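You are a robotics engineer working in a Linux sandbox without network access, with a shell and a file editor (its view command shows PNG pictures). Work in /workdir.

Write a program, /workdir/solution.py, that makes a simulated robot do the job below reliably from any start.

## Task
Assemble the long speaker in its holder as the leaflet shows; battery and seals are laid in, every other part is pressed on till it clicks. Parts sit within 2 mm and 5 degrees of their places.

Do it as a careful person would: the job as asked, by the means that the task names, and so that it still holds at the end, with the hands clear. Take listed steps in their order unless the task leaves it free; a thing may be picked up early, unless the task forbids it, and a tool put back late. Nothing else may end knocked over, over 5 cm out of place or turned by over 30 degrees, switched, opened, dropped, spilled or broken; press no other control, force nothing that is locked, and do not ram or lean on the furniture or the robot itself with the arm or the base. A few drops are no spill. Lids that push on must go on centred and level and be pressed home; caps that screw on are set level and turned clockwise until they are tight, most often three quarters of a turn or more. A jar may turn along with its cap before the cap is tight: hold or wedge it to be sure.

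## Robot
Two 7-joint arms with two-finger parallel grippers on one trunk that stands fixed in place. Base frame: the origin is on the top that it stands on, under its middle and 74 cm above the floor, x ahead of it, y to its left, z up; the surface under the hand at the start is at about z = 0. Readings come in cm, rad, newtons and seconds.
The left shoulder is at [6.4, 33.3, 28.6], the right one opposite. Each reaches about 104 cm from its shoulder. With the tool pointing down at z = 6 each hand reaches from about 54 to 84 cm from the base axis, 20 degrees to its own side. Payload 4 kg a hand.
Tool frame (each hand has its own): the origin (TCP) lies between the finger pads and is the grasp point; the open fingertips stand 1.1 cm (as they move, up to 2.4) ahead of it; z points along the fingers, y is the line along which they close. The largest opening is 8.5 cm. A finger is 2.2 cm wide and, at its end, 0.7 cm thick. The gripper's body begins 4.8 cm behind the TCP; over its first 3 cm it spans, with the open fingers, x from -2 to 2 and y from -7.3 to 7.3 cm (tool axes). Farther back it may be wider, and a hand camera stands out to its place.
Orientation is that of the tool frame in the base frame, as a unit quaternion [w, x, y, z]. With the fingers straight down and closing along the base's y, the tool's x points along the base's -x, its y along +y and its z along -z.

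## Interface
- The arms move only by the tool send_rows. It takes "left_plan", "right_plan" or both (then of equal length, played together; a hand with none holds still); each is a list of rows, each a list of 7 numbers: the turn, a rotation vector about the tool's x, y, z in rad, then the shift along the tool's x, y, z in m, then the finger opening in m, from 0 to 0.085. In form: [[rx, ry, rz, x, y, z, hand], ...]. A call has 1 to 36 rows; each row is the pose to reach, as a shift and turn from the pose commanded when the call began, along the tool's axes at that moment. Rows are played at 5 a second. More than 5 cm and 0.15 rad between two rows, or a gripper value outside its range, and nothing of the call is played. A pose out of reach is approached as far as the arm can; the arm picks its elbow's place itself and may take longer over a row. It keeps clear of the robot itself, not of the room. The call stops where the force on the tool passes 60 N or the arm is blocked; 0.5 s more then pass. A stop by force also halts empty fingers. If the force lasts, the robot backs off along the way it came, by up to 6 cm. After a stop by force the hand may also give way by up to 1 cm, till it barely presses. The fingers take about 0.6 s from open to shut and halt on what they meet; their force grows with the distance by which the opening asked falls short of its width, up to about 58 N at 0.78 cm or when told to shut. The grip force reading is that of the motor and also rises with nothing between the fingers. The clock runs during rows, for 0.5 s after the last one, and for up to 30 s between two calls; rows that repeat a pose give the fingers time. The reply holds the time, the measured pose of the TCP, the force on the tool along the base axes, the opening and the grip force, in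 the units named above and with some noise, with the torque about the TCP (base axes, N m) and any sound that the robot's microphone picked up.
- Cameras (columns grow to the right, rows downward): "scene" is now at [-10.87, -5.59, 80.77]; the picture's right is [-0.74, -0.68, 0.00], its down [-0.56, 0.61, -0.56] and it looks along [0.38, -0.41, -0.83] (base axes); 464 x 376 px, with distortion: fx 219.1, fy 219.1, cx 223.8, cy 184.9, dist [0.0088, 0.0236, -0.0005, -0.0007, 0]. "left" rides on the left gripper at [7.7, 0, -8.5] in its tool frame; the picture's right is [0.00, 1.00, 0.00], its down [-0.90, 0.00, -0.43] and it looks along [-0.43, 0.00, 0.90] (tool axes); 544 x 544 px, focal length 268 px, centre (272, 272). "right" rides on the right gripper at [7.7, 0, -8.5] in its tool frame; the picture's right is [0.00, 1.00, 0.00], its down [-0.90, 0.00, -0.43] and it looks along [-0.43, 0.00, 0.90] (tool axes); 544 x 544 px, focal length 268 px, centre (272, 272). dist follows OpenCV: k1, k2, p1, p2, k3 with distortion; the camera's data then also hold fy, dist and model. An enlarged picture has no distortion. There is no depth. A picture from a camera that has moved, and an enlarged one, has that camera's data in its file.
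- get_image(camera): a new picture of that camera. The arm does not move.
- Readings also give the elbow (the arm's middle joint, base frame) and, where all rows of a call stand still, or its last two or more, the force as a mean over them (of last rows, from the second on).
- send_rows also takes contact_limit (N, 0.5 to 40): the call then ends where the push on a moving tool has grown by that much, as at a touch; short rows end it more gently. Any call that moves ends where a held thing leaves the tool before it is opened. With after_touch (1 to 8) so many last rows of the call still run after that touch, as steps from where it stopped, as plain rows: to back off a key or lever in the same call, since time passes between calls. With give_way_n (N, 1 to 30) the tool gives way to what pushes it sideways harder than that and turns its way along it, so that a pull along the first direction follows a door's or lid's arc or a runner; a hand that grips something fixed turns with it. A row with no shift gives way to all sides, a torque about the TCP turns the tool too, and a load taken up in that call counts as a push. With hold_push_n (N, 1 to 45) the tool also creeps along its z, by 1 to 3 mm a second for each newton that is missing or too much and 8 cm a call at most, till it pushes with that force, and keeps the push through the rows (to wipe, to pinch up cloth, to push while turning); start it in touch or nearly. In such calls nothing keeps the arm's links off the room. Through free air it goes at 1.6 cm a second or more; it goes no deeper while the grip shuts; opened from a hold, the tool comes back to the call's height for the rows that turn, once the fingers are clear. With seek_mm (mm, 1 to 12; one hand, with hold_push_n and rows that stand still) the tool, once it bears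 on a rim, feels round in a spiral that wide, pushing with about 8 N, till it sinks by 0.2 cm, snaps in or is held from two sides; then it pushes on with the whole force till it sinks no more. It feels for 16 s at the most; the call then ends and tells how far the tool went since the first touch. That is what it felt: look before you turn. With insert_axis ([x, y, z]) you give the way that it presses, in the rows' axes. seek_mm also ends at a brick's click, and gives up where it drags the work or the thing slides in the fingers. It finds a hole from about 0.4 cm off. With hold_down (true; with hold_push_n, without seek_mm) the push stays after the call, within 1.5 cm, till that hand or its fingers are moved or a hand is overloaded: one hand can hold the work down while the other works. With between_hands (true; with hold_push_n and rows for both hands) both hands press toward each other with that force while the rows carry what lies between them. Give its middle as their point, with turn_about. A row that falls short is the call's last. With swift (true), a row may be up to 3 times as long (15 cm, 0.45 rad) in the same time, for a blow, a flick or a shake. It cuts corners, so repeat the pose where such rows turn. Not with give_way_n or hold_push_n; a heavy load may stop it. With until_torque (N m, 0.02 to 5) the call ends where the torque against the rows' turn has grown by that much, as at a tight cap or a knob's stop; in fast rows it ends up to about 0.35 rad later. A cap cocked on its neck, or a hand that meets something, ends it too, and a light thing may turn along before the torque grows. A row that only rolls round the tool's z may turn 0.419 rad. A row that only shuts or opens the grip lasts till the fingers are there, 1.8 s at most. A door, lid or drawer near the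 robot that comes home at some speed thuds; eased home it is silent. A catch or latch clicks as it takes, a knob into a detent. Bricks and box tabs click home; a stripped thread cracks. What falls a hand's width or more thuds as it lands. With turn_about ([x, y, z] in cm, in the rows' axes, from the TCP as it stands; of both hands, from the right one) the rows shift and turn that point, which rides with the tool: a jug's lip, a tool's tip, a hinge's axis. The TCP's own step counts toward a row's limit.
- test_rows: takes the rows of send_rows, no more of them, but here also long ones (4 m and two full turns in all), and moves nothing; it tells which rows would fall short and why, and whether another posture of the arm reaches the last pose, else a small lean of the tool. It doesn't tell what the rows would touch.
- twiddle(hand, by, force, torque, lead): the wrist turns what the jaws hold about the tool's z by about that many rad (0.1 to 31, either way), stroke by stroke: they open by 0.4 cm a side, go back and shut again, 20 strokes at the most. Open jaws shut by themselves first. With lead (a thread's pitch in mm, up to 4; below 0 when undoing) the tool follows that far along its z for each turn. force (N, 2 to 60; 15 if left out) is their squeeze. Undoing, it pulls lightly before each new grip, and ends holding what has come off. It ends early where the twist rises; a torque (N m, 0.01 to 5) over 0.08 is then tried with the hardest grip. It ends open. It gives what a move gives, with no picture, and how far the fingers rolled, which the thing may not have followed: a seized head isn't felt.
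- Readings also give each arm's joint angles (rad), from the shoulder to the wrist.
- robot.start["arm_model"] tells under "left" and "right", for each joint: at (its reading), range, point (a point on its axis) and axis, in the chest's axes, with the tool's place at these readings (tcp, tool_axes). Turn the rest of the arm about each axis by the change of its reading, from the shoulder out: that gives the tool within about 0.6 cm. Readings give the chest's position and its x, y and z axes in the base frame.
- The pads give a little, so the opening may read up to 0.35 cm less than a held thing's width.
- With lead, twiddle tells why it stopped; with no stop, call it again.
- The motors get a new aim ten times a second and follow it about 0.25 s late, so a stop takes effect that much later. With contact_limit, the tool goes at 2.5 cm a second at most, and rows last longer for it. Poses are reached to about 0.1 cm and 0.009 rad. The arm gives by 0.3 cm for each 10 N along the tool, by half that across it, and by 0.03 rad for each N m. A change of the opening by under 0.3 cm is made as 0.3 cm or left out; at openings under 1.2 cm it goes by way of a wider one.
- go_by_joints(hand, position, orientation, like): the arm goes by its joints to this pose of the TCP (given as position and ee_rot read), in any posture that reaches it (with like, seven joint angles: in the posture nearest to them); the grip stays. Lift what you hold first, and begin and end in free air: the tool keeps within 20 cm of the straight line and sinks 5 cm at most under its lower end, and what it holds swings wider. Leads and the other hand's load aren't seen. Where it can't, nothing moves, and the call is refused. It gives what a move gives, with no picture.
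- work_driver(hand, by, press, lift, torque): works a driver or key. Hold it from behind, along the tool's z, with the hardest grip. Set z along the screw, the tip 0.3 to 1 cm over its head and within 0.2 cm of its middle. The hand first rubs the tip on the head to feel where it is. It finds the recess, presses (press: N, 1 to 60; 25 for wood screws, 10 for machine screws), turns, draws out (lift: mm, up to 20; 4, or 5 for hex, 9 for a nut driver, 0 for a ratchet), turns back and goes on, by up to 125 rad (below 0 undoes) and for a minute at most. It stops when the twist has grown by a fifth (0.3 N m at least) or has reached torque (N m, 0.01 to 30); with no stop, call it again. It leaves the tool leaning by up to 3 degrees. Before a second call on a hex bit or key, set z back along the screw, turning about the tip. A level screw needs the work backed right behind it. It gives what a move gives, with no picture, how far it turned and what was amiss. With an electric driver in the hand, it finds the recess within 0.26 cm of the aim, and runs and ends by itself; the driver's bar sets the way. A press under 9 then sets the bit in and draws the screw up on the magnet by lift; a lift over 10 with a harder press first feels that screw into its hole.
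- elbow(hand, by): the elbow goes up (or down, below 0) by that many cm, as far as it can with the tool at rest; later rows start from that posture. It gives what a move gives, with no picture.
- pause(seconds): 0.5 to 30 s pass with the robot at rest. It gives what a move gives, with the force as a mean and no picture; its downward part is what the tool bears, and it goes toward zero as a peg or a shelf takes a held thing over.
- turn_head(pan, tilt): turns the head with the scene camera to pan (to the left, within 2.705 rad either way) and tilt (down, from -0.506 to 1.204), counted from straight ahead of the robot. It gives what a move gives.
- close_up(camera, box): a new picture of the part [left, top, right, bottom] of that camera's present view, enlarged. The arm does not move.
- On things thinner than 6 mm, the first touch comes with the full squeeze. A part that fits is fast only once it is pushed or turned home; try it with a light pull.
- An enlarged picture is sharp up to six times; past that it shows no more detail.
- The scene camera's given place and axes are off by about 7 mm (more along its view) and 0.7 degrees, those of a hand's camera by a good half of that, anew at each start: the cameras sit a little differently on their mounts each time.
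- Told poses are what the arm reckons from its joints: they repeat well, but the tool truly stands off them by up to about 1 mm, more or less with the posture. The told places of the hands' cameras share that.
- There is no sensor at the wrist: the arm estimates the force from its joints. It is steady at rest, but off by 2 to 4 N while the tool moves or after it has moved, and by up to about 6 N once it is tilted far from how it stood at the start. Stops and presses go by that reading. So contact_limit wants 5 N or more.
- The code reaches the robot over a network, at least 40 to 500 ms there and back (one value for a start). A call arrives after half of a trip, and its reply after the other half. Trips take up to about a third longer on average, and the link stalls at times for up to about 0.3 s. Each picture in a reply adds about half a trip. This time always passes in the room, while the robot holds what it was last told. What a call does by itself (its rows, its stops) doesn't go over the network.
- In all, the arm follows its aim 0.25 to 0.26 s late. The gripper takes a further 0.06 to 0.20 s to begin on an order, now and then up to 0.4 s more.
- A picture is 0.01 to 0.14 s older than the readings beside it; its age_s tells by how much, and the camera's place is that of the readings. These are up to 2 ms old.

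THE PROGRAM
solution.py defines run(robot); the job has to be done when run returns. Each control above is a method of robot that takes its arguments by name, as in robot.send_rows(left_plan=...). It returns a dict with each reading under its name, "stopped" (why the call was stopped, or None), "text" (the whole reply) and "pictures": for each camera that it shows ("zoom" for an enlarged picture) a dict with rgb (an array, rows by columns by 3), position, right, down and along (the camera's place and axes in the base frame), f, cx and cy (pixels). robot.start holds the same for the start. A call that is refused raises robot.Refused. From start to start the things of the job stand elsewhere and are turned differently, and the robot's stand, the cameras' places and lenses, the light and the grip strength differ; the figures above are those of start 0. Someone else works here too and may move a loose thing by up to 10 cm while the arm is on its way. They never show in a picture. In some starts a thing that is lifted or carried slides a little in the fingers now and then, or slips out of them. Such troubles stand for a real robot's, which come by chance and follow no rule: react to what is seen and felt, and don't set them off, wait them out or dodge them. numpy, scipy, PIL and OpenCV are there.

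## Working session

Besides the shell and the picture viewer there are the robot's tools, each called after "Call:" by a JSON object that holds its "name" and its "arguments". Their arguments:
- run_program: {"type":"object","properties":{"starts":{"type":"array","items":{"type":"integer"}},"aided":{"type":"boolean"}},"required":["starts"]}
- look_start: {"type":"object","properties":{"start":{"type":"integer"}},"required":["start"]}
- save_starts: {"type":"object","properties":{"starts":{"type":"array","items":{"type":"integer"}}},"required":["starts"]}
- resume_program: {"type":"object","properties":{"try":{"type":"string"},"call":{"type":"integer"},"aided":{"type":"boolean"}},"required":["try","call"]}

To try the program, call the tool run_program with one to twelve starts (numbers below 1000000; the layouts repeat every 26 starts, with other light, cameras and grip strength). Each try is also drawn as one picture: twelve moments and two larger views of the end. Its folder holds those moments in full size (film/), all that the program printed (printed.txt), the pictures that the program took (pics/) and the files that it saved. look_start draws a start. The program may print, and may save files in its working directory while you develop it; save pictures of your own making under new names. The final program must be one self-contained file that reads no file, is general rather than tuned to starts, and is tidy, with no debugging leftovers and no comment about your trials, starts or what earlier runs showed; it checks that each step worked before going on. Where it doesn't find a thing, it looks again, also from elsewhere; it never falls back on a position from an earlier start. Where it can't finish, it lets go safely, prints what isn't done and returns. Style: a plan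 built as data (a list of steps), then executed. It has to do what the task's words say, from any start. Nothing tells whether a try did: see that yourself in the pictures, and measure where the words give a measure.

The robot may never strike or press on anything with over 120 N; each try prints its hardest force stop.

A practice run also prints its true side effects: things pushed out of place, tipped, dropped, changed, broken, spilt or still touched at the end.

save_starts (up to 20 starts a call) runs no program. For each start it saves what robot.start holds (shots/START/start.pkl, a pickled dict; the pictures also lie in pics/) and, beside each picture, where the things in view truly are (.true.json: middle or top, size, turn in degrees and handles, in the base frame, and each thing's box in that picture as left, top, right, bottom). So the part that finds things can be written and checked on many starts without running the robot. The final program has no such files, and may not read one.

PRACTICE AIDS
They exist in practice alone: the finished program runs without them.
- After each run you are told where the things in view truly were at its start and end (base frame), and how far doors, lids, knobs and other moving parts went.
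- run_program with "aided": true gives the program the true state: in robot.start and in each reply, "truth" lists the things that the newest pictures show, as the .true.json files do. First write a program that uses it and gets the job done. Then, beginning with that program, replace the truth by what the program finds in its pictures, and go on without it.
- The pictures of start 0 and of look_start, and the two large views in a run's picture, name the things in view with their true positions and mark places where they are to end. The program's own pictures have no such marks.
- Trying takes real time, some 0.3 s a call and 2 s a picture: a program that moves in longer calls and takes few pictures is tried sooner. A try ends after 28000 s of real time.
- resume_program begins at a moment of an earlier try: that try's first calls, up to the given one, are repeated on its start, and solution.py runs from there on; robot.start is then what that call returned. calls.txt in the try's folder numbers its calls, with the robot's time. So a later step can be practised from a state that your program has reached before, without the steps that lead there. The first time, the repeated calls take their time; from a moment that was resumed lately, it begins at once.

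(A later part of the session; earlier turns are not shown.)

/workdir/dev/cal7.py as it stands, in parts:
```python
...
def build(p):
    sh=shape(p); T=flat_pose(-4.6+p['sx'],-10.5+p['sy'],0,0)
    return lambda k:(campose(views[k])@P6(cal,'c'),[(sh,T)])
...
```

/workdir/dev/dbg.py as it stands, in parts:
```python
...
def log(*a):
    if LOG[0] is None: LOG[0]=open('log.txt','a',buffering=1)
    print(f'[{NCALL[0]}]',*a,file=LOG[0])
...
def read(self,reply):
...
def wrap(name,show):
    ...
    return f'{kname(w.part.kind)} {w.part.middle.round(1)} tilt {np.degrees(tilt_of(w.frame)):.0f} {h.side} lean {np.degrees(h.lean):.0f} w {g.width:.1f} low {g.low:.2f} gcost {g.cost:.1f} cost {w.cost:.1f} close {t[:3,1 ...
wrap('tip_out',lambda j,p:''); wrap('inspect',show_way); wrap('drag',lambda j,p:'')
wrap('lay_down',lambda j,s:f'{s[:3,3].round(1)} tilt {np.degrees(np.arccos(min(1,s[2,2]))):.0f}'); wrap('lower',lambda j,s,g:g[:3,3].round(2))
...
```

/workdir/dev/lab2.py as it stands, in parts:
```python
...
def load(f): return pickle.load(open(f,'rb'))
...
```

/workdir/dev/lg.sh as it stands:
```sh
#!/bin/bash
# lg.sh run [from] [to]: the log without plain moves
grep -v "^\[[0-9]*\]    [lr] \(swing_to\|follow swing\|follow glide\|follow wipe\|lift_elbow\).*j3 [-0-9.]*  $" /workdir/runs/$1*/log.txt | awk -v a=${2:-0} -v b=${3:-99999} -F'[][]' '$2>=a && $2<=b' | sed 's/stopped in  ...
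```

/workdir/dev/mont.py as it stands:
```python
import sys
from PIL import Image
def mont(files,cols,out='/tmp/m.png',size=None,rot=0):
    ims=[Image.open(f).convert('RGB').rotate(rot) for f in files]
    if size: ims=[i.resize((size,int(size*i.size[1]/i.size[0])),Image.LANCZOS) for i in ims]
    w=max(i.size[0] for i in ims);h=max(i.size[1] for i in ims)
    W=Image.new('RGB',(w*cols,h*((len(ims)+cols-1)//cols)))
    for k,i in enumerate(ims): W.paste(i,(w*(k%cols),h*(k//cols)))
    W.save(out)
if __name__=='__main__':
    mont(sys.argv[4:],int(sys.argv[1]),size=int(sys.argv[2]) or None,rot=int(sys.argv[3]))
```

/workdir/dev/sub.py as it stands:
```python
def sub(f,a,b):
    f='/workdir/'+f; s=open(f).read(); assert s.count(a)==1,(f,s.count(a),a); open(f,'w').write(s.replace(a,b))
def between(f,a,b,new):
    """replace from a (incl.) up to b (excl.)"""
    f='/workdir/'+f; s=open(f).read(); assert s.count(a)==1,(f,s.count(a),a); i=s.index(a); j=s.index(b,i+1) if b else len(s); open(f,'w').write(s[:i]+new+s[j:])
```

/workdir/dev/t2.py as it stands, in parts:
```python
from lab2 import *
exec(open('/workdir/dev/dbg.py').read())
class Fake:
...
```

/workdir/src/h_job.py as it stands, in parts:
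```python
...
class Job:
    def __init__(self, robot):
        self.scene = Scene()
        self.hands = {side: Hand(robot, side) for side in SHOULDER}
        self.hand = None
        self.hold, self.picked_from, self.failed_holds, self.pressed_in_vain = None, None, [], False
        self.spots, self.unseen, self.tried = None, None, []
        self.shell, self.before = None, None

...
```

```bash
cd /workdir; python - <<'E'
import sys; sys.path.insert(0,'dev')
from sub import sub
sub('dev/dbg.py',"wrap('tip_out',lambda j,p:''); ",'')
E
cat > dev/build.sh <<'E'
#!/bin/bash
# build.sh [extra dev files]: concatenates src + extras into solution.py, and imports it
cd /workdir; cat src/*.py "$@" > solution.py; python -c "import runpy; runpy.run_path('solution.py')['run']" && wc -l solution.py
E
dev/build.sh dev/dbg.py; python -m pyflakes solution.py 2>&1 | head -5
cat > /tmp/smoke.py <<'E'
# a fake robot that only plays the first calls, to catch slips in the logging
import runpy,pickle,os,numpy as np
os.chdir('/tmp'); m=runpy.run_path('/workdir/solution.py'); st=pickle.load(open('/workdir/shots/3/start.pkl','rb'))
class R:
    start=st
    class Refused(Exception): pass
    def __getattr__(s,k):
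        def f(**kw):
            if k=='close_up': raise KeyboardInterrupt
            return dict(st)
        return f
try: m['run'](R())
except KeyboardInterrupt: print('reached the first picture')
print(open('/tmp/log.txt').read()[-700:]); os.remove('/tmp/log.txt')
E
python /tmp/smoke.py; cp /tmp/smoke.py dev/smoke.py
```

```text
2530 solution.py
python3.13: No module named pyflakes
Stopped: the left hand did not arrive: it fell short
While drawing back: 'NoneType' object has no attribute 'part'
Not done: battery, battery clip, board, module, baffle, first seal, second seal, first driver, second driver, bass disc, button, knob, grille.
real 0 calls 4
3 g 0.1 t 0.0 j3 -0.44  
[1] SWING l 0.49 0.65 -0.0 cpu 0.0 [-0.55, 0.609, -0.438, 0.887, 0.248, 1.688, 2.253] [-0.062, 0.345, 0.0, 1.169, 0.001, 1.626, 1.599] w8.5
[2]    l swing_to swing_to [45.83 -3.55 36.14] F [0. 0. 0.] w 8.53 g 0.1 t 0.0 j3 -0.44  
[2] SWING l 1.17 1.45 -0.0 cpu 0.0 [-0.55, 0.609, -0.438, 0.887, 0.248, 1.688, 2.253] [0.619, 0.12, 0.0, 1.437, 0.0, 1.584, 0.799] w8.5
[3]    l swing_to swing_to [45.83 -3.55 36.14] F [0. 0. 0.] w 8.53 g 0.1 t 0.0 j3 -0.44  
[3] SWING l 1.85 2.25 -0.0 cpu 0.0 [-0.55, 0.609, -0.438, 0.887, 0.248, 1.688, 2.253] [1.3, -0.105, 0.0, 1.705, 0.0, 1.542, 0.0] w8.5
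[4]    l follow swing [45.83 -3.55 36.14] F [0. 0. 0.] w 8.53 g 0.1 t 0.0 j3 -0.44  
```

```bash
cd /workdir; python - <<'E'
import sys; sys.path.insert(0,'dev')
from sub import sub
sub('src/h_job.py','        self.hand = None\n','        self.hand = self.hands["left"]\n')
E
dev/build.sh dev/dbg.py; python dev/smoke.py | head -4
```

```text
2530 solution.py
Stopped: the left hand did not arrive: it fell short
While drawing back: the left hand did not arrive: it fell short
Not done: battery, battery clip, board, module, baffle, first seal, second seal, first driver, second driver, bass disc, button, knob, grille.
real 0 calls 10
```

Call:
{"name": "run_program", "arguments": {"starts": [90,91,92,93,95,96,97,98,102,103]}}

```text
start 90: the program ran to its end; ended at 1353 s after 569 calls; force stops 0; side effects: none; picture: runs/064_start90/film.png
truly, at the start (base frame, cm): battery pack middle [36.9, -22.0, 0.8], turned 52.0 degrees; orange seal middle [14.7, -73.5, 0.2], turned -175.0 degrees; orange seal middle [12.6, -40.8, 0.2], turned -7.0 degrees; white battery clip middle [25.4, -56.6, 0.7], turned -146.0 degrees; circuit board middle [25.1, -21.1, 2.2], turned 6.0 degrees; black baffle middle [43.6, -37.8, 0.9], turned -76.0 degrees; bar driver middle [23.8, -69.9, 1.3], turned 41.0 degrees; bar driver middle [12.6, -48.8, 1.3], turned 12.0 degrees; silver bass disc middle [40.7, -52.7, 0.8], turned 157.0 degrees; ribbed volume knob middle [11.6, -57.4, 0.8], turned -5.0 degrees; orange power button middle [55.2, -70.0, 0.6], turned 10.0 degrees; long grille middle [37.4, -65.2, 0.8], turned -117.0 degrees; header card middle [36.5, -8.8, 7.4], turned -180.0 degrees; short divider middle [43.6, 0.8, 2.1], turned -180.0 degrees; long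 divider middle [36.5, -5.6, 2.1], turned -180.0 degrees; small red speaker middle [44.5, 10.0, 3.4], turned -86.0 degrees
truly, at the end (base frame, cm): battery pack middle [29.0, -35.0, 2.0], turned -90.0 degrees; circuit board middle [29.0, -44.8, 4.0], turned -90.0 degrees; black baffle middle [29.0, -40.0, 5.1], turned -90.0 degrees; ribbed volume knob middle [30.1, -47.6, 6.2], turned 2.0 degrees; orange power button middle [27.5, -47.6, 6.0], turned 11.0 degrees; long grille middle [29.0, -38.1, 6.1], turned -90.0 degrees; long grey shell middle [29.0, -40.0, 2.8], turned -90.0 degrees
The speaker is assembled.
real 1566 calls 569

start 91: the program ran to its end; ended at 2363 s after 944 calls; force stops 1, the hardest at 106 N; side effects: none; picture: runs/064_start91/film.png
truly, at the start (base frame, cm): battery pack middle [27.9, -30.3, 0.8], turned -101.0 degrees; orange seal middle [24.8, -95.3, 0.2], turned -151.0 degrees; orange seal middle [44.0, -90.2, 0.2], turned 64.0 degrees; white battery clip middle [19.0, -36.1, 0.7], turned 136.0 degrees; circuit board middle [15.0, -46.7, 2.2], turned 40.0 degrees; red wireless module middle [34.6, -25.7, 0.5], turned 32.0 degrees; black baffle middle [45.5, -38.1, 0.9], turned -91.0 degrees; bar driver middle [40.1, -59.8, 1.3], turned -79.0 degrees; bar driver middle [31.0, -70.9, 1.3], turned 166.0 degrees; silver bass disc middle [43.6, -73.5, 0.8], turned 123.0 degrees; ribbed volume knob middle [16.1, -57.0, 0.8], turned -72.0 degrees; long grille middle [13.4, -67.2, 0.8], turned -139.0 degrees; small red speaker middle [44.5, 0.0, 3.4], turned -86.0 degrees; leaflet middle [62.9, 7.0, 13.3], turned -90.0 degrees; header card middle [36.5, -18.8, 7.4], turned -180.0 degrees; short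 divider middle [43.6, -9.2, 2.1], turned -180.0 degrees
truly, at the end (base frame, cm): battery pack middle [29.0, -45.0, 2.4], turned 90.0 degrees; orange seal middle [29.0, -43.1, 5.8], turned -74.0 degrees; orange seal middle [29.0, -52.4, 6.7], turned 70.0 degrees; circuit board middle [29.0, -54.6, 5.4], turned -90.0 degrees; red wireless module middle [29.0, -52.0, 3.6], turned 90.0 degrees; black baffle middle [29.0, -49.7, 5.9], turned -90.0 degrees; bar driver middle [29.0, -52.5, 6.3], turned -93.0 degrees; bar driver middle [29.0, -43.1, 5.4], turned 98.0 degrees; silver bass disc middle [29.0, -47.8, 6.3], turned 153.0 degrees; ribbed volume knob middle [28.7, -55.6, 7.7], turned -76.0 degrees; orange power button middle [27.5, -57.2, 7.6], turned -20.0 degrees; long grille middle [12.8, -66.0, 0.8], turned -60.0 degrees; long grey shell middle [29.0, -49.9, 3.7], turned -90.0 degrees
battery clip: it is not between the fingers
first driver: it is not between the fingers
first driver: it is not between the fingers
knob: it does not click
knob: it is not between the fingers
knob: it is not between the fingers
knob: it is not between the fingers
knob: it is not between the fingers
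knob: it is not between the fingers
knob: it is not between the fingers
knob: it is not between the fingers
knob: it is not between the fingers
knob: it is not between the fingers
knob: it is not between the fingers
knob: it is not between the fingers
knob: it is not between the fingers
knob: it is not between the fingers
knob: it is not between the fingers
knob: it is not between the fingers
Stopped: the knob could not be put in
Not done: knob, grille.
real 2722 calls 944

start 92: the program ran to its end; ended at 1508 s after 628 calls; force stops 0; side effects: none; picture: runs/064_start92/film.png
truly, at the start (base frame, cm): battery pack middle [47.9, -35.3, 0.8], turned -130.0 degrees; orange seal middle [47.1, -75.6, 0.2], turned -100.0 degrees; orange seal middle [9.0, -67.0, 0.2], turned -8.0 degrees; white battery clip middle [20.6, -48.9, 0.7], turned 151.0 degrees; circuit board middle [17.8, -34.4, 2.2], turned -61.0 degrees; red wireless module middle [35.4, -17.4, 0.5], turned 107.0 degrees; black baffle middle [39.4, -33.8, 0.9], turned -82.0 degrees; bar driver middle [23.0, -55.5, 1.3], turned -101.0 degrees; bar driver middle [30.8, -74.3, 1.3], turned -137.0 degrees; silver bass disc middle [47.5, -50.0, 0.8], turned -55.0 degrees; ribbed volume knob middle [13.4, -46.8, 0.8], turned 170.0 degrees; orange power button middle [34.6, -80.4, 0.6], turned -168.0 degrees; long grille middle [35.7, -61.6, 0.8], turned -72.0 degrees; header card middle [36.5, -8.8, 7.4], turned -180.0 degrees; long divider middle [36.5, -5.6, 2.1], turned -180.0 degrees; price card middle [30.0, -2.4, 2.4], turned -180.0 degrees
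truly, at the end (base frame, cm): battery pack middle [29.0, -35.0, 2.0], turned -90.0 degrees; circuit board middle [29.0, -44.8, 4.0], turned -90.0 degrees; red wireless module middle [29.0, -42.1, 2.5], turned -92.0 degrees; black baffle middle [29.0, -40.0, 5.1], turned -90.0 degrees; silver bass disc middle [29.0, -38.1, 5.6], turned -41.0 degrees; ribbed volume knob middle [30.1, -47.6, 6.2], turned -146.0 degrees; orange power button middle [27.5, -47.6, 6.0], turned -139.0 degrees; long grille middle [29.0, -38.1, 6.1], turned -90.0 degrees; long grey shell middle [29.0, -40.0, 2.8], turned -90.0 degrees
baffle: it is not between the fingers
baffle: it is not between the fingers
The speaker is assembled.
real 1762 calls 628

start 93: the program ran to its end; ended at 1509 s after 581 calls; force stops 0; side effects: none; picture: runs/064_start93/film.png
truly, at the start (base frame, cm): battery pack middle [17.5, -35.9, 0.8], turned -149.0 degrees; orange seal middle [32.2, -54.2, 0.2], turned 3.0 degrees; white battery clip middle [48.9, -50.1, 0.7], turned -46.0 degrees; circuit board middle [38.4, -21.2, 2.2], turned 32.0 degrees; black baffle middle [40.3, -37.2, 0.9], turned 69.0 degrees; silver bass disc middle [48.2, -74.2, 0.8], turned 176.0 degrees; ribbed volume knob middle [39.0, -51.4, 0.8], turned 45.0 degrees; orange power button middle [46.8, -56.7, 0.6], turned 151.0 degrees; long grille middle [32.3, -64.1, 0.8], turned 153.0 degrees; header card middle [36.5, -8.8, 7.4], turned -180.0 degrees; leaflet middle [62.9, -40.0, 13.3], turned -90.0 degrees; short divider middle [43.6, 0.8, 2.1], turned -180.0 degrees; small red speaker middle [44.5, 10.0, 3.4], turned -86.0 degrees; long divider middle [36.5, -5.6, 2.1], turned -180.0 degrees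; long grey shell middle [29.0, -40.0, 2.8], turned -90.0 degrees; leaflet middle [62.9, 17.0, 13.3], turned -90.0 degrees
truly, at the end (base frame, cm): circuit board middle [29.0, -44.8, 4.0], turned -90.0 degrees; black baffle middle [29.0, -40.0, 5.1], turned -90.0 degrees; bar driver middle [29.0, -33.4, 5.2], turned -51.0 degrees; ribbed volume knob middle [30.1, -47.6, 6.2], turned 30.0 degrees; orange power button middle [27.5, -47.6, 6.0], turned 149.0 degrees; long grille middle [29.0, -38.1, 6.1], turned -90.0 degrees; long grey shell middle [29.0, -40.0, 2.8], turned -90.0 degrees
The speaker is assembled.
real 1641 calls 581

start 95: the program ran to its end; ended at 1458 s after 621 calls; force stops 0; side effects: none; picture: runs/064_start95/film.png
truly, at the start (base frame, cm): battery pack middle [16.3, -33.5, 0.8], turned -164.0 degrees; orange seal middle [24.0, -81.8, 0.2], turned 72.0 degrees; orange seal middle [17.3, -71.1, 0.2], turned -143.0 degrees; white battery clip middle [35.0, -35.7, 0.7], turned -166.0 degrees; circuit board middle [12.4, -22.8, 2.2], turned -41.0 degrees; red wireless module middle [34.5, -17.6, 0.5], turned 53.0 degrees; black baffle middle [40.6, -33.3, 0.9], turned -88.0 degrees; bar driver middle [32.2, -81.4, 1.3], turned 0.0 degrees; bar driver middle [14.5, -42.7, 1.3], turned 19.0 degrees; silver bass disc middle [46.5, -49.3, 0.8], turned -64.0 degrees; ribbed volume knob middle [15.0, -61.6, 0.8], turned -134.0 degrees; orange power button middle [41.7, -74.0, 0.6], turned 49.0 degrees; long grille middle [34.4, -62.4, 0.8], turned -89.0 degrees; header card middle [36.5, -8.8, 7.4], turned -180.0 degrees; short divider middle [43.6, 0.8, 2.1], turned -180.0 degrees; long divider middle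 [36.5, -5.6, 2.1], turned -180.0 degrees
truly, at the end (base frame, cm): white battery clip middle [29.0, -36.4, 2.6], turned 90.0 degrees; red wireless module middle [29.0, -42.1, 2.5], turned -90.0 degrees; black baffle middle [29.0, -40.0, 5.1], turned -90.0 degrees; ribbed volume knob middle [30.1, -47.6, 6.2], turned -101.0 degrees; orange power button middle [27.5, -47.6, 6.0], turned 67.0 degrees; long grille middle [29.0, -38.1, 6.1], turned -90.0 degrees; long grey shell middle [29.0, -40.0, 2.8], turned -90.0 degrees
baffle: it is no longer where it was
The speaker is assembled.
real 1686 calls 621

start 96: the program ran to its end; ended at 1608 s after 666 calls; force stops 0; side effects: none; picture: runs/064_start96/film.png
truly, at the start (base frame, cm): battery pack middle [16.2, -19.1, 0.8], turned -67.0 degrees; orange seal middle [17.5, -35.3, 0.2], turned -40.0 degrees; orange seal middle [27.7, -58.0, 0.2], turned -48.0 degrees; white battery clip middle [23.2, -23.7, 0.7], turned -118.0 degrees; circuit board middle [43.1, -27.6, 2.2], turned -151.0 degrees; red wireless module middle [43.6, -19.3, 0.5], turned 55.0 degrees; black baffle middle [48.2, -45.7, 0.9], turned 92.0 degrees; bar driver middle [32.8, -23.7, 1.3], turned 177.0 degrees; bar driver middle [15.0, -66.2, 1.3], turned 102.0 degrees; silver bass disc middle [41.5, -38.4, 0.8], turned -79.0 degrees; ribbed volume knob middle [48.2, -66.9, 0.8], turned 160.0 degrees; long grille middle [38.8, -56.1, 0.8], turned -88.0 degrees; header card middle [36.5, -8.8, 7.4], turned -180.0 degrees; short divider middle [43.6, 0.8, 2.1], turned -180.0 degrees; small red speaker middle [44.5, 10.0, 3.4], turned -86.0 degrees; long divider middle [36.5, -5.6, 2.1], turned -180.0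 degrees
truly, at the end (base frame, cm): white battery clip middle [29.0, -36.4, 2.6], turned -90.0 degrees; circuit board middle [29.0, -44.8, 4.0], turned -90.0 degrees; red wireless module middle [29.0, -42.1, 2.5], turned 91.0 degrees; black baffle middle [29.0, -40.0, 5.1], turned -90.0 degrees; bar driver middle [29.0, -33.4, 5.2], turned -159.0 degrees; silver bass disc middle [29.0, -38.1, 5.6], turned -79.0 degrees; ribbed volume knob middle [30.1, -47.6, 6.2], turned -107.0 degrees; orange power button middle [27.5, -47.6, 6.0], turned -126.0 degrees; long grille middle [29.0, -38.1, 6.1], turned -90.0 degrees; long grey shell middle [29.0, -40.0, 2.8], turned -90.0 degrees
first driver: it is no longer where it was
knob: it is not between the fingers
knob: it is not between the fingers
The speaker is assembled.
real 1843 calls 666

start 97: the program ran to its end; ended at 1241 s after 613 calls; force stops 0; side effects: none; picture: runs/064_start97/film.png
truly, at the start (base frame, cm): battery pack middle [0.4, -11.6, 0.8], turned 147.0 degrees; orange seal middle [38.2, -41.7, 0.2], turned -158.0 degrees; orange seal middle [8.3, -21.9, 0.2], turned 59.0 degrees; white battery clip middle [26.8, 1.6, 0.7], turned -142.0 degrees; circuit board middle [12.3, -4.1, 2.2], turned 177.0 degrees; red wireless module middle [9.4, -13.1, 0.5], turned -137.0 degrees; black baffle middle [33.0, -16.4, 0.9], turned 64.0 degrees; bar driver middle [37.1, -59.8, 1.3], turned 55.0 degrees; silver bass disc middle [23.3, -43.7, 0.8], turned -9.0 degrees; orange power button middle [38.3, -47.2, 0.6], turned 61.0 degrees; long grille middle [30.8, -37.5, 0.8], turned -90.0 degrees; leaflet middle [52.9, -20.0, 13.3], turned -90.0 degrees; header card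 middle [26.5, 11.2, 7.4], turned -180.0 degrees
truly, at the end (base frame, cm): orange seal middle [19.0, -22.7, 5.5], turned -162.0 degrees; black baffle middle [19.0, -20.0, 5.1], turned -90.0 degrees; ribbed volume knob middle [20.1, -27.6, 6.2], turned 13.0 degrees; orange power button middle [17.5, -27.6, 6.0], turned -120.0 degrees; long grille middle [19.0, -18.1, 6.1], turned -90.0 degrees; small yellow speaker middle [34.5, 51.0, 3.4], turned -95.0 degrees; blue display tray middle [20.2, 37.0, 2.1], turned -90.0 degrees
The speaker is assembled.
real 1503 calls 613

start 98: the program ran to its end; ended at 1371 s after 572 calls; force stops 0; side effects: none; picture: runs/064_start98/film.png
truly, at the start (base frame, cm): battery pack middle [25.7, -20.7, 0.8], turned 84.0 degrees; orange seal middle [17.7, -77.9, 0.2], turned -83.0 degrees; white battery clip middle [26.3, -29.1, 0.7], turned 48.0 degrees; circuit board middle [15.5, -21.9, 2.2], turned -137.0 degrees; red wireless module middle [32.8, -18.3, 0.5], turned 175.0 degrees; black baffle middle [39.7, -26.3, 0.9], turned 165.0 degrees; bar driver middle [43.5, -67.7, 1.3], turned -101.0 degrees; bar driver middle [43.2, -35.2, 1.3], turned 180.0 degrees; ribbed volume knob middle [31.9, -61.5, 0.8], turned 68.0 degrees; orange power button middle [56.1, -63.8, 0.6], turned -123.0 degrees; long grille middle [45.5, -51.6, 0.8], turned -91.0 degrees; header card middle [36.5, -13.8, 7.4], turned -180.0 degrees; short divider middle [43.6, -4.2, 2.1], turned -180.0 degrees; long divider middle [36.5, -10.6, 2.1], turned -180.0 degrees; small red speaker middle [44.5, 5.0, 3.4], turned -86.0 degrees; price card middle [30.0, -7.4, 2.4], turned -180.0 degrees
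truly, at the end (base frame, cm): battery pack middle [29.0, -39.9, 2.0], turned 90.0 degrees; white battery clip middle [29.0, -41.4, 2.6], turned 89.0 degrees; red wireless module middle [29.0, -47.1, 2.5], turned 91.0 degrees; black baffle middle [29.0, -45.0, 5.1], turned -90.0 degrees; bar driver middle [29.0, -38.4, 5.2], turned 164.0 degrees; ribbed volume knob middle [30.1, -52.6, 6.2], turned 68.0 degrees; orange power button middle [27.5, -52.6, 6.0], turned -137.0 degrees; long grille middle [29.0, -43.1, 6.1], turned -90.0 degrees; long grey shell middle [29.0, -45.0, 2.8], turned -90.0 degrees
The speaker is assembled.
real 1587 calls 572

start 102: the program ran to its end; ended at 1508 s after 682 calls; force stops 0; side effects: none; picture: runs/064_start102/film.png
truly, at the start (base frame, cm): battery pack middle [1.5, -50.0, 0.8], turned 97.0 degrees; orange seal middle [12.1, -79.6, 0.2], turned -66.0 degrees; orange seal middle [37.8, -84.9, 0.2], turned 18.0 degrees; white battery clip middle [7.4, -21.5, 0.7], turned -173.0 degrees; circuit board middle [36.1, -27.0, 2.2], turned -17.0 degrees; black baffle middle [29.4, -42.2, 0.9], turned -89.0 degrees; bar driver middle [40.6, -77.1, 1.3], turned 175.0 degrees; bar driver middle [11.5, -64.6, 1.3], turned 132.0 degrees; silver bass disc middle [39.5, -60.8, 0.8], turned 95.0 degrees; ribbed volume knob middle [46.2, -80.1, 0.8], turned -113.0 degrees; orange power button middle [12.9, -73.7, 0.6], turned -95.0 degrees; long grille middle [31.7, -70.7, 0.8], turned -80.0 degrees; small red speaker middle [34.5, 0.0, 3.4], turned -86.0 degrees; short divider middle [33.6, -9.2, 2.1], turned -180.0 degrees; header card middle [26.5, -18.8, 7.4], turned -180.0 degrees; leaflet middle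 [52.9, 7.0, 13.3], turned -90.0 degrees
truly, at the end (base frame, cm): circuit board middle [19.1, -54.8, 4.0], turned -90.0 degrees; black baffle middle [19.1, -50.0, 5.1], turned -90.0 degrees; bar driver middle [19.0, -43.4, 5.2], turned 116.0 degrees; ribbed volume knob middle [20.2, -57.5, 6.2], turned -130.0 degrees; orange power button middle [17.6, -57.6, 6.0], turned -80.0 degrees; long grille middle [19.1, -48.1, 6.1], turned 90.0 degrees; long grey shell middle [19.1, -50.0, 2.8], turned -90.0 degrees
module: it is not between the fingers
baffle: it is not between the fingers
The speaker is assembled.
real 1892 calls 682

start 103: the program ran to its end; ended at 1476 s after 603 calls; force stops 0; side effects: none; picture: runs/064_start103/film.png
truly, at the start (base frame, cm): battery pack middle [21.9, -19.3, 0.8], turned 97.0 degrees; orange seal middle [27.0, -59.9, 0.2], turned 151.0 degrees; white battery clip middle [18.9, -27.3, 0.7], turned -104.0 degrees; circuit board middle [38.9, -19.0, 2.2], turned 60.0 degrees; black baffle middle [43.6, -38.6, 0.9], turned -118.0 degrees; bar driver middle [47.5, -59.4, 1.3], turned 2.0 degrees; bar driver middle [7.0, -56.4, 1.3], turned 152.0 degrees; silver bass disc middle [37.6, -69.0, 0.8], turned -7.0 degrees; ribbed volume knob middle [31.8, -83.2, 0.8], turned -112.0 degrees; orange power button middle [21.4, -48.2, 0.6], turned -138.0 degrees; long grille middle [40.8, -57.5, 0.8], turned -90.0 degrees; header card middle [36.5, -8.8, 7.4], turned -180.0 degrees; short divider middle [43.6, 0.8, 2.1], turned -180.0 degrees; long divider middle [36.5, -5.6, 2.1], turned -180.0 degrees; small red speaker middle [44.5, 10.0, 3.4], turned -86.0 degrees; leaflet middle [62.9, 17.0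, 13.3], turned -90.0 degrees
truly, at the end (base frame, cm): circuit board middle [29.0, -44.8, 4.0], turned -90.0 degrees; black baffle middle [29.0, -40.0, 5.1], turned -90.0 degrees; ribbed volume knob middle [30.1, -47.6, 6.2], turned -96.0 degrees; orange power button middle [27.5, -47.6, 6.0], turned -137.0 degrees; long grille middle [29.0, -38.1, 6.1], turned -90.0 degrees; long grey shell middle [29.0, -40.0, 2.8], turned -90.0 degrees
The speaker is assembled.
real 1609 calls 603
```

```bash
cd /workdir; cp -r src src_v6; W=165 dev/lg.sh 064_start91 | grep -v SWING | awk '/PERFORM button/{f=1} f' | head -120
```

```text
[611] PERFORM button real 1725
[613] FIND 136_align_shell match 0.67 [ 0.067 -0.124 -0.018 0. -0. 0.002] at [ 28.82 -50.01 -0.02] -90
[613] INSTALL button
[613] choose took 3.9
[613] INSPECT button [ 38.1 -53.6 0.6] tilt 0 right lean 0 w 1.4 low 0.25 gcost 0.0 cost 0.4 close [-0.71 0.71 0. ]
[617] LOCATE 137_inspect_button match 0.79 [ 0.098 0.109 -0.003 -0.001 0. -0. ] at [ 37.99 -53.58 -0. ] 135
[618] r follow take [ 38.02 -53.57 4.06] F [ 1. -0. -1.] w 2.08 g 0.1 t 1440.7 j3 -0.01 
[619] r follow take [ 38.01 -53.54 2.69] F [2. 1. 1.] w 2.08 g 0.0 t 1442.4 j3 -0.01 
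[620] r set_opening take [ 38. -53.53 2.69] F [1. 1. 1.] w 1.4 g 17.0 t 1443.7 j3 -0.01 
[621] FIT sight_held match 0.62 [ 0.029 0.016 -0.022 -0.005 -0.002 -0. ]
[621] FIND 138_sight_held_button match 0.68 [ 0.031 -0.057 -0.111 -0.036 -0.001 -0. ] at [ 38. -53.52 -0.11] 135
[622] r follow fetch [ 37.96 -53.55 4.17] F [-1. -1. -2.] w 1.4 g 16.9 t 1445.3 j3 -0.01 
[624] FIT sight_held match 0.66 [ 0.029 -0.021 0.024 -0.021 -0.004 -0.001]
[624] FIND 139_sight_held_button match 0.67 [ 0.029 -0.008 0.056 -0.04 0.004 -0. ] at [ 27.24 -57.6 7.37] 120
[625] FIND 140_sight_shell_shell match 0.69 [-0.053 0.154 0.047 -0. 0. -0.002] at [ 28.97 -49.95 0.05] -90
[625] LOWER [ 27.54 -57.48 8.05]
[626] r follow lower [ 27.55 -57.47 10.01] F [ 0. -0. 0.] w 1.4 g 16.6 t 1453.8 j3 -0.11 
[627] r follow lower [ 27.57 -57.48 10.23] F [1. 1. 0.] w 1.4 g 17.4 t 1454.7 j3 -0.11 
[628] r follow lower [ 27.53 -57.49 8.16] F [-1. 2. -0.] w 1.4 g 17.4 t 1459.0 j3 -0.11 TOUCH
[629] r press press [ 27.52 -57.47 8.12] F [-1. 1. 10.] w 1.4 g 16.6 t 1460.1 j3 -0.11 
[630] r press press [ 27.49 -57.5 8.08] F [ 0. 2. 11.] w 1.4 g 17.1 t 1461.2 j3 -0.11 
[631] r press press [ 27.48 -57.49 8.1 ] F [-1. 1. -0.] w 1.4 g 17.5 t 1462.3 j3 -0.11 
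[632] r set_opening let_go [ 27.48 -57.48 8.09] F [-1. 1. -1.] w 1.92 g 0.2 t 1463.6 j3 -0.11 
[633] r follow let_go [ 27.49 -57.47 12.07] F [ 2. -0. 1.] w 1.92 g 0.0 t 1465.9 j3 -0.13 
[637] r follow press_home [ 27.41 -57.53 10.09] F [ 1. 3. -1.] w 0.0 g 35.1 t 1480.1 j3 -0.00 
[638] r follow press_home [ 27.52 -57.52 8.97] F [0. 2. 1.] w 0.0 g 36.6 t 1482.7 j3 -0.01 TOUCH
[639] r press press [ 27.49 -57.49 8.93] F [ 2. 1. 12.] w 0.0 g 37.1 t 1483.8 j3 -0.01 
[640] r press press [ 27.52 -57.51 8.81] F [ 3. 0. 22.] w 0.0 g 37.2 t 1484.9 j3 -0.01 snap 
[641] r press press [ 27.49 -57.41 8.94] F [ 3. 0. -1.] w 0.0 g 35.2 t 1486.2 j3 -0.01 
[642] r follow press_home [ 27.49 -57.46 9.95] F [3. 1. 0.] w 0.0 g 35.3 t 1487.5 j3 -0.01 
[643] r follow press_home [ 27.42 -57.5 13.46] F [ 1. 1. -2.] w 0.0 g 35.7 t 1489.0 j3 -0.01 
[643] PERFORM knob real 1802
[645] FIND 141_align_shell match 0.65 [ 0.046 -0.156 -0.022 0. -0. 0.001] at [ 28.82 -50. -0.02] -90
[645] INSTALL knob
[645] choose took 2.5
[645] INSPECT knob [ 16.2 -57. 0.8] tilt 0 right lean 5 w 2.0 low 0.40 gcost 0.0 cost 0.7 close [ 0.5 -0.87 0. ]
[649] LOCATE 142_inspect_knob match 0.71 [-0.082 -0.148 -0.017 -0.001 0.001 -0. ] at [ 16.05 -57.04 -0.02] -60
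[650] r follow take [ 16.01 -57.16 4.46] F [-0. 0. -0.] w 2.73 g 0.0 t 1507.5 j3 0.07 
[651] r follow take [ 15.9 -57.13 2.91] F [0. 0. 0.] w 2.73 g 0.1 t 1509.3 j3 0.08 
[652] r set_opening take [ 15.91 -57.15 2.93] F [0. 0. 0.] w 1.97 g 18.2 t 1510.6 j3 0.08 
[653] FIT sight_held match 0.57 [-0.006 0.017 -0.048 0. 0. -0. ]
[653] FIND 143_sight_held_knob match 0.72 [-0.004 -0.13 -0.185 -0.052 -0. 0.002] at [ 15.94 -57.1 -0.19] -60
[654] r follow fetch [ 15.87 -57.13 4.53] F [0. 0. 1.] w 1.97 g 18.2 t 1512.5 j3 0.07 
[656] FIT sight_held match 0.62 [ 0.033 -0.098 -0.063 -0.048 -0.002 0.003]
[656] FIND 144_sight_held_knob match 0.67 [ 0.033 -0.152 -0.139 -0.053 -0.001 0.002] at [ 29.76 -57.65 7.39] -60
[657] FIND 145_sight_shell_shell match 0.68 [ 0.009 0.071 0.057 0. 0.001 -0.001] at [ 28.89 -50.01 0.06] -90
[657] LOWER [ 29.72 -57.75 8.5 ]
[658] r follow lower [ 29.73 -57.72 10.6 ] F [0. 1. 1.] w 1.97 g 17.9 t 1521.2 j3 0.01 
[659] r follow lower [ 29.77 -57.74 10.7 ] F [ 1. -2. 1.] w 1.97 g 18.1 t 1522.1 j3 0.02 
[660] r follow lower [ 29.72 -57.79 9.13] F [-1. 1. 0.] w 1.97 g 17.3 t 1525.7 j3 0.03 TOUCH
[661] r lower lower [ 29.73 -57.73 8.85] F [ 1. -2. 0.] w 1.97 g 17.4 t 1527.6 j3 0.02 
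[662] r follow lower [ 29.73 -57.74 8.54] F [0. 1. 2.] w 1.97 g 18.0 t 1529.3 j3 0.02 TOUCH
[663] r press press [ 29.72 -57.72 8.5 ] F [ 0. -0. 9.] w 1.97 g 17.3 t 1530.4 j3 0.02 
[664] r press press [ 29.73 -57.73 8.49] F [ 1. 1. 14.] w 1.97 g 17.5 t 1531.5 j3 0.03 
[665] r press press [ 29.71 -57.71 8.59] F [ 2. 0. -2.] w 1.97 g 17.2 t 1532.7 j3 0.03 
[666] r set_opening let_go [ 29.71 -57.67 8.6 ] F [ 2. -2. -1.] w 2.48 g 0.0 t 1534.0 j3 0.03 
[667] r follow let_go [ 29.73 -57.57 12.65] F [ 1. -1. -1.] w 2.48 g 0.1 t 1536.5 j3 0.01 
[671] r follow press_home [ 30.01 -57.61 10.51] F [-0. -0. -0.] w 0.0 g 37.9 t 1545.6 j3 -0.03 
[672] r follow press_home [ 29.99 -57.63 8.98] F [ 2. -0. 0.] w 0.0 g 38.0 t 1548.3 j3 -0.03 
[673] r press press [ 30.03 -57.62 8.96] F [ 2. -1. 11.] w 0.0 g 37.9 t 1549.4 j3 -0.02 
[674] r press press [ 30.01 -57.62 8.96] F [ 2. -1. 25.] w 0.0 g 37.9 t 1550.5 j3 -0.02 
[675] r press press [ 29.98 -57.62 8.96] F [ 2. -0. 35.] w 0.0 g 38.1 t 1551.7 j3 -0.02 
[676] r press press [ 30.68 -58.32 8.46] F [ 13. -12. 31.] w 0.0 g 37.9 t 1552.7 j3 -0.03 
[677] r press press [ 30.67 -58.32 8.43] F [10. -9. 44.] w 0.0 g 37.3 t 1553.8 j3 -0.03 
[678] r press press [ 30.51 -58.59 8.08] F [-2. -1. 3.] w 0.0 g 0.1 t 1555.0 j3 -0.03 the force on the tool passed its limit at 106 N (the readings are from after th
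[679] r press press [ 30.44 -58.26 8.32] F [ 6. -12. 1.] w 0.08 g 2.4 t 1556.2 j3 -0.02 
[680] r follow press_home [ 30.33 -58.11 9.24] F [ 1. -6. -3.] w 0.08 g 2.0 t 1557.5 j3 -0.02 
[681] r follow press_home [ 30. -57.6 12.57] F [-0. 1. -2.] w 0.0 g 0.2 t 1559.0 j3 -0.03 
[683] r follow press_home [ 29.92 -57.61 10.46] F [ 1. 1. -2.] w 0.0 g 0.0 t 1564.5 j3 -0.03 
[684] r follow press_home [ 29.97 -57.66 10.22] F [-1. 1. 0.] w 0.0 g 0.0 t 1566.3 j3 -0.03 TOUCH
[685] r press press [ 29.96 -57.6 10.21] F [ 1. 0. 10.] w 0.0 g 0.1 t 1567.4 j3 -0.03 
[686] r press press [ 29.96 -57.51 10.16] F [ 0. 2. 23.] w 0.0 g 0.0 t 1568.5 j3 -0.03 
[687] r press press [ 29.95 -57.5 10.15] F [ 0. 2. 35.] w 0.0 g 0.1 t 1569.6 j3 -0.02 
[688] r press press [ 29.96 -57.48 10.13] F [-0. 2. 48.] w 0.0 g 0.0 t 1570.7 j3 -0.02 
[689] r press press [ 29.96 -57.46 10.13] F [-1. 1. 52.] w 0.0 g 0.0 t 1571.9 j3 -0.02 
[690] r press press [ 29.95 -57.6 10.21] F [ 1. -0. 1.] w 0.0 g 0.1 t 1573.0 j3 -0.03 
[691] r follow press_home [ 29.98 -57.54 11.18] F [ 0. 1. -1.] w 0.0 g 0.0 t 1574.3 j3 -0.03 
[692] r follow press_home [ 29.95 -57.53 14.69] F [ 1. 1. -1.] w 0.0 g 0.0 t 1575.8 j3 -0.03 
[694] r follow press_home [ 29.92 -57.6 10.5 ] F [-1. 0. -0.] w 0.0 g 0.0 t 1581.3 j3 -0.03 
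[695] r follow press_home [ 29.96 -57.64 10.24] F [ 1. 2. -1.] w 0.0 g 0.1 t 1583.0 j3 -0.03 TOUCH
[696] r press press [ 29.92 -57.55 10.19] F [-0. 1. 12.] w 0.0 g 0.0 t 1584.1 j3 -0.02 
[697] r press press [ 29.92 -57.5 10.18] F [ 1. 2. 23.] w 0.0 g 0.0 t 1585.2 j3 -0.02 
[698] r press press [ 29.91 -57.43 10.14] F [-0. 4. 36.] w 0.0 g 0.6 t 1586.3 j3 -0.02 
[699] r press press [ 29.9 -57.41 10.13] F [ 1. 3. 46.] w 0.03 g 1.5 t 1587.5 j3 -0.02 
[700] r press press [ 29.89 -57.39 10.13] F [ 1. 3. 51.] w 0.03 g 1.9 t 1588.5 j3 -0.02 
[701] r press press [ 29.92 -57.61 10.2 ] F [-0. 0. 3.] w 0.0 g 0.0 t 1589.7 j3 -0.03 
[702] r follow press_home [ 29.9 -57.59 11.06] F [-0. 0. -2.] w 0.0 g 0.1 t 1591.0 j3 -0.03 
[703] r follow press_home [ 29.86 -57.53 14.55] F [ 1. 0. -1.] w 0.0 g 0.1 t 1592.5 j3 -0.03 
[703] TROUBLE it does not click
[703] RECOVER 
[704] r set_opening free_hand [ 29.86 -57.53 14.53] F [ 1. 0. -1.] w 0.19 g 0.2 t 1593.6 j3 -0.03 
[705] r follow free_hand [ 29.87 -57.54 14.97] F [-0. 1. -0.] w 0.19 g 0.1 t 1594.5 j3 -0.03 
[707] FIND 146_align_shell match 0.42 [-0.383 -0.047 -0.006 -0. -0. 0.003] at [ 28.84 -49.62 -0.01] -90
[707] CHANGES 147_changes 46022
[708] RECOG 148_recognise_knob match 0.00 at [ 29.15 -44.8 2.25] 0
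[708] IDENT 149_identify_knob match 0.46 at [ 29.61 -44.21 7.3 ] up [0.62 0.19 0.76] tilt 41 7s
[708] RECOG 150_recognise_knob match 0.00 at [ 29.07 -45.55 5.55] 0
[708] IDENT 151_identify_knob match 0.45 at [ 29.4 -43.55 6.91] up [ 0. -0. 1.] tilt 0 7s
[708] INSTALL knob
[708] choose took 2.3
[708] INSPECT knob [ 29.6 -44.2 7.3] tilt 41 right lean 0 w 2.0 low 6.94 gcost 0.5 cost 5.5 close [-0.61 -0.79 -0. ] -> spot [ 40.8 -46.1 0.1] tilt 3
[712] FIND 152_align_shell match 0.33 [-0.056 -0.05 -0.001 0. 0. 0.003] at [ 28.84 -49.95 -0. ] -90
[713] r follow take [ 29.2 -43.94 11.43] F [ 1. 1. -1.] w 2.67 g 0.0 t 1627.5 j3 -0.01 
[714] r follow take [ 29.22 -43.88 9.37] F [1. 2. 0.] w 2.67 g 0.1 t 1629.6 j3 -0.02 
[715] r set_opening take [ 29.23 -43.89 9.38] F [1. 2. 0.] w 1.59 g 0.0 t 1631.0 j3 -0.02 
[716] r set_opening take [ 29.23 -43.89 9.37] F [1. 2. 0.] w 1.19 g 0.1 t 1632.0 j3 -0.02 
[717] r set_opening take [ 29.23 -43.88 9.37] F [ 1. 2. -0.] w 0.81 g 0.0 t 1633.1 j3 -0.02 
[718] r set_opening take [ 29.23 -43.88 9.37] F [ 1. 2. -0.] w 0.41 g 0.0 t 1634.2 j3 -0.02 
[718] TROUBLE it is not between the fingers
[718] RECOVER 
[719] r set_opening free_hand [ 29.23 -43.89 9.37] F [ 1. 2. -0.] w 0.65 g 0.1 t 1635.3 j3 -0.02 
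[720] r follow free_hand [ 29.21 -43.94 13.92] F [ 2. -1. -1.] w 0.65 g 0.1 t 1637.8 j3 -0.02 
[724] FIND 153_align_shell match 0.40 [-0.387 -0.038 -0.006 -0. 0. 0.001] at [ 28.85 -49.62 -0.01] -90
[724] CHANGES 154_changes 53216
[725] RECOG 155_recognise_knob match 0.00 at [ 29.19 -44.37 2.25] 0
[725] IDENT 156_identify_knob match 0.45 at [ 28.34 -43.47 6.91] up [-0. 0. 1.] tilt 0 7s
[725] RECOG 157_recognise_knob match 0.00 at [ 29.11 -45.19 5.55] 0
[725] IDENT 158_identify_knob match 0.46 at [ 29.41 -43.48 6.91] up [ 0. -0. 1.] tilt 0 7s
[725] INSTALL knob
[725] choose took 3.1
```

```bash
cd /workdir; python dev/mont.py 3 480 0 runs/064_start91/142_inspect_knob.jpg runs/064_start91/143_sight_held_knob.jpg runs/064_start91/144_sight_held_knob.jpg runs/064_start91/145_sight_shell_shell.jpg runs/064_start91/146_align_shell.jpg runs/064_start91/147_changes.jpg; cat dev/raw.py
```

```text
# raw.py cols size files.pkl... : kept pictures without overlay -> /tmp/m.png
import sys,pickle,cv2,os,numpy as np,glob
from PIL import Image
fs=[]
for k,f in enumerate(sys.argv[3:]):
    f=glob.glob('/workdir/runs/'+f+'*.pkl')[0] if not f.endswith('.pkl') else f
    rgb=cv2.imdecode(pickle.load(open(f,'rb'))['png'],1); Image.fromarray((255*(rgb/255.)**.6).astype(np.uint8)).save(f'/tmp/r{k}.png'); fs.append(f'/tmp/r{k}.png')
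os.system(f'python /workdir/dev/mont.py {sys.argv[1]} {sys.argv[2]} 0 '+' '.join(fs))
```

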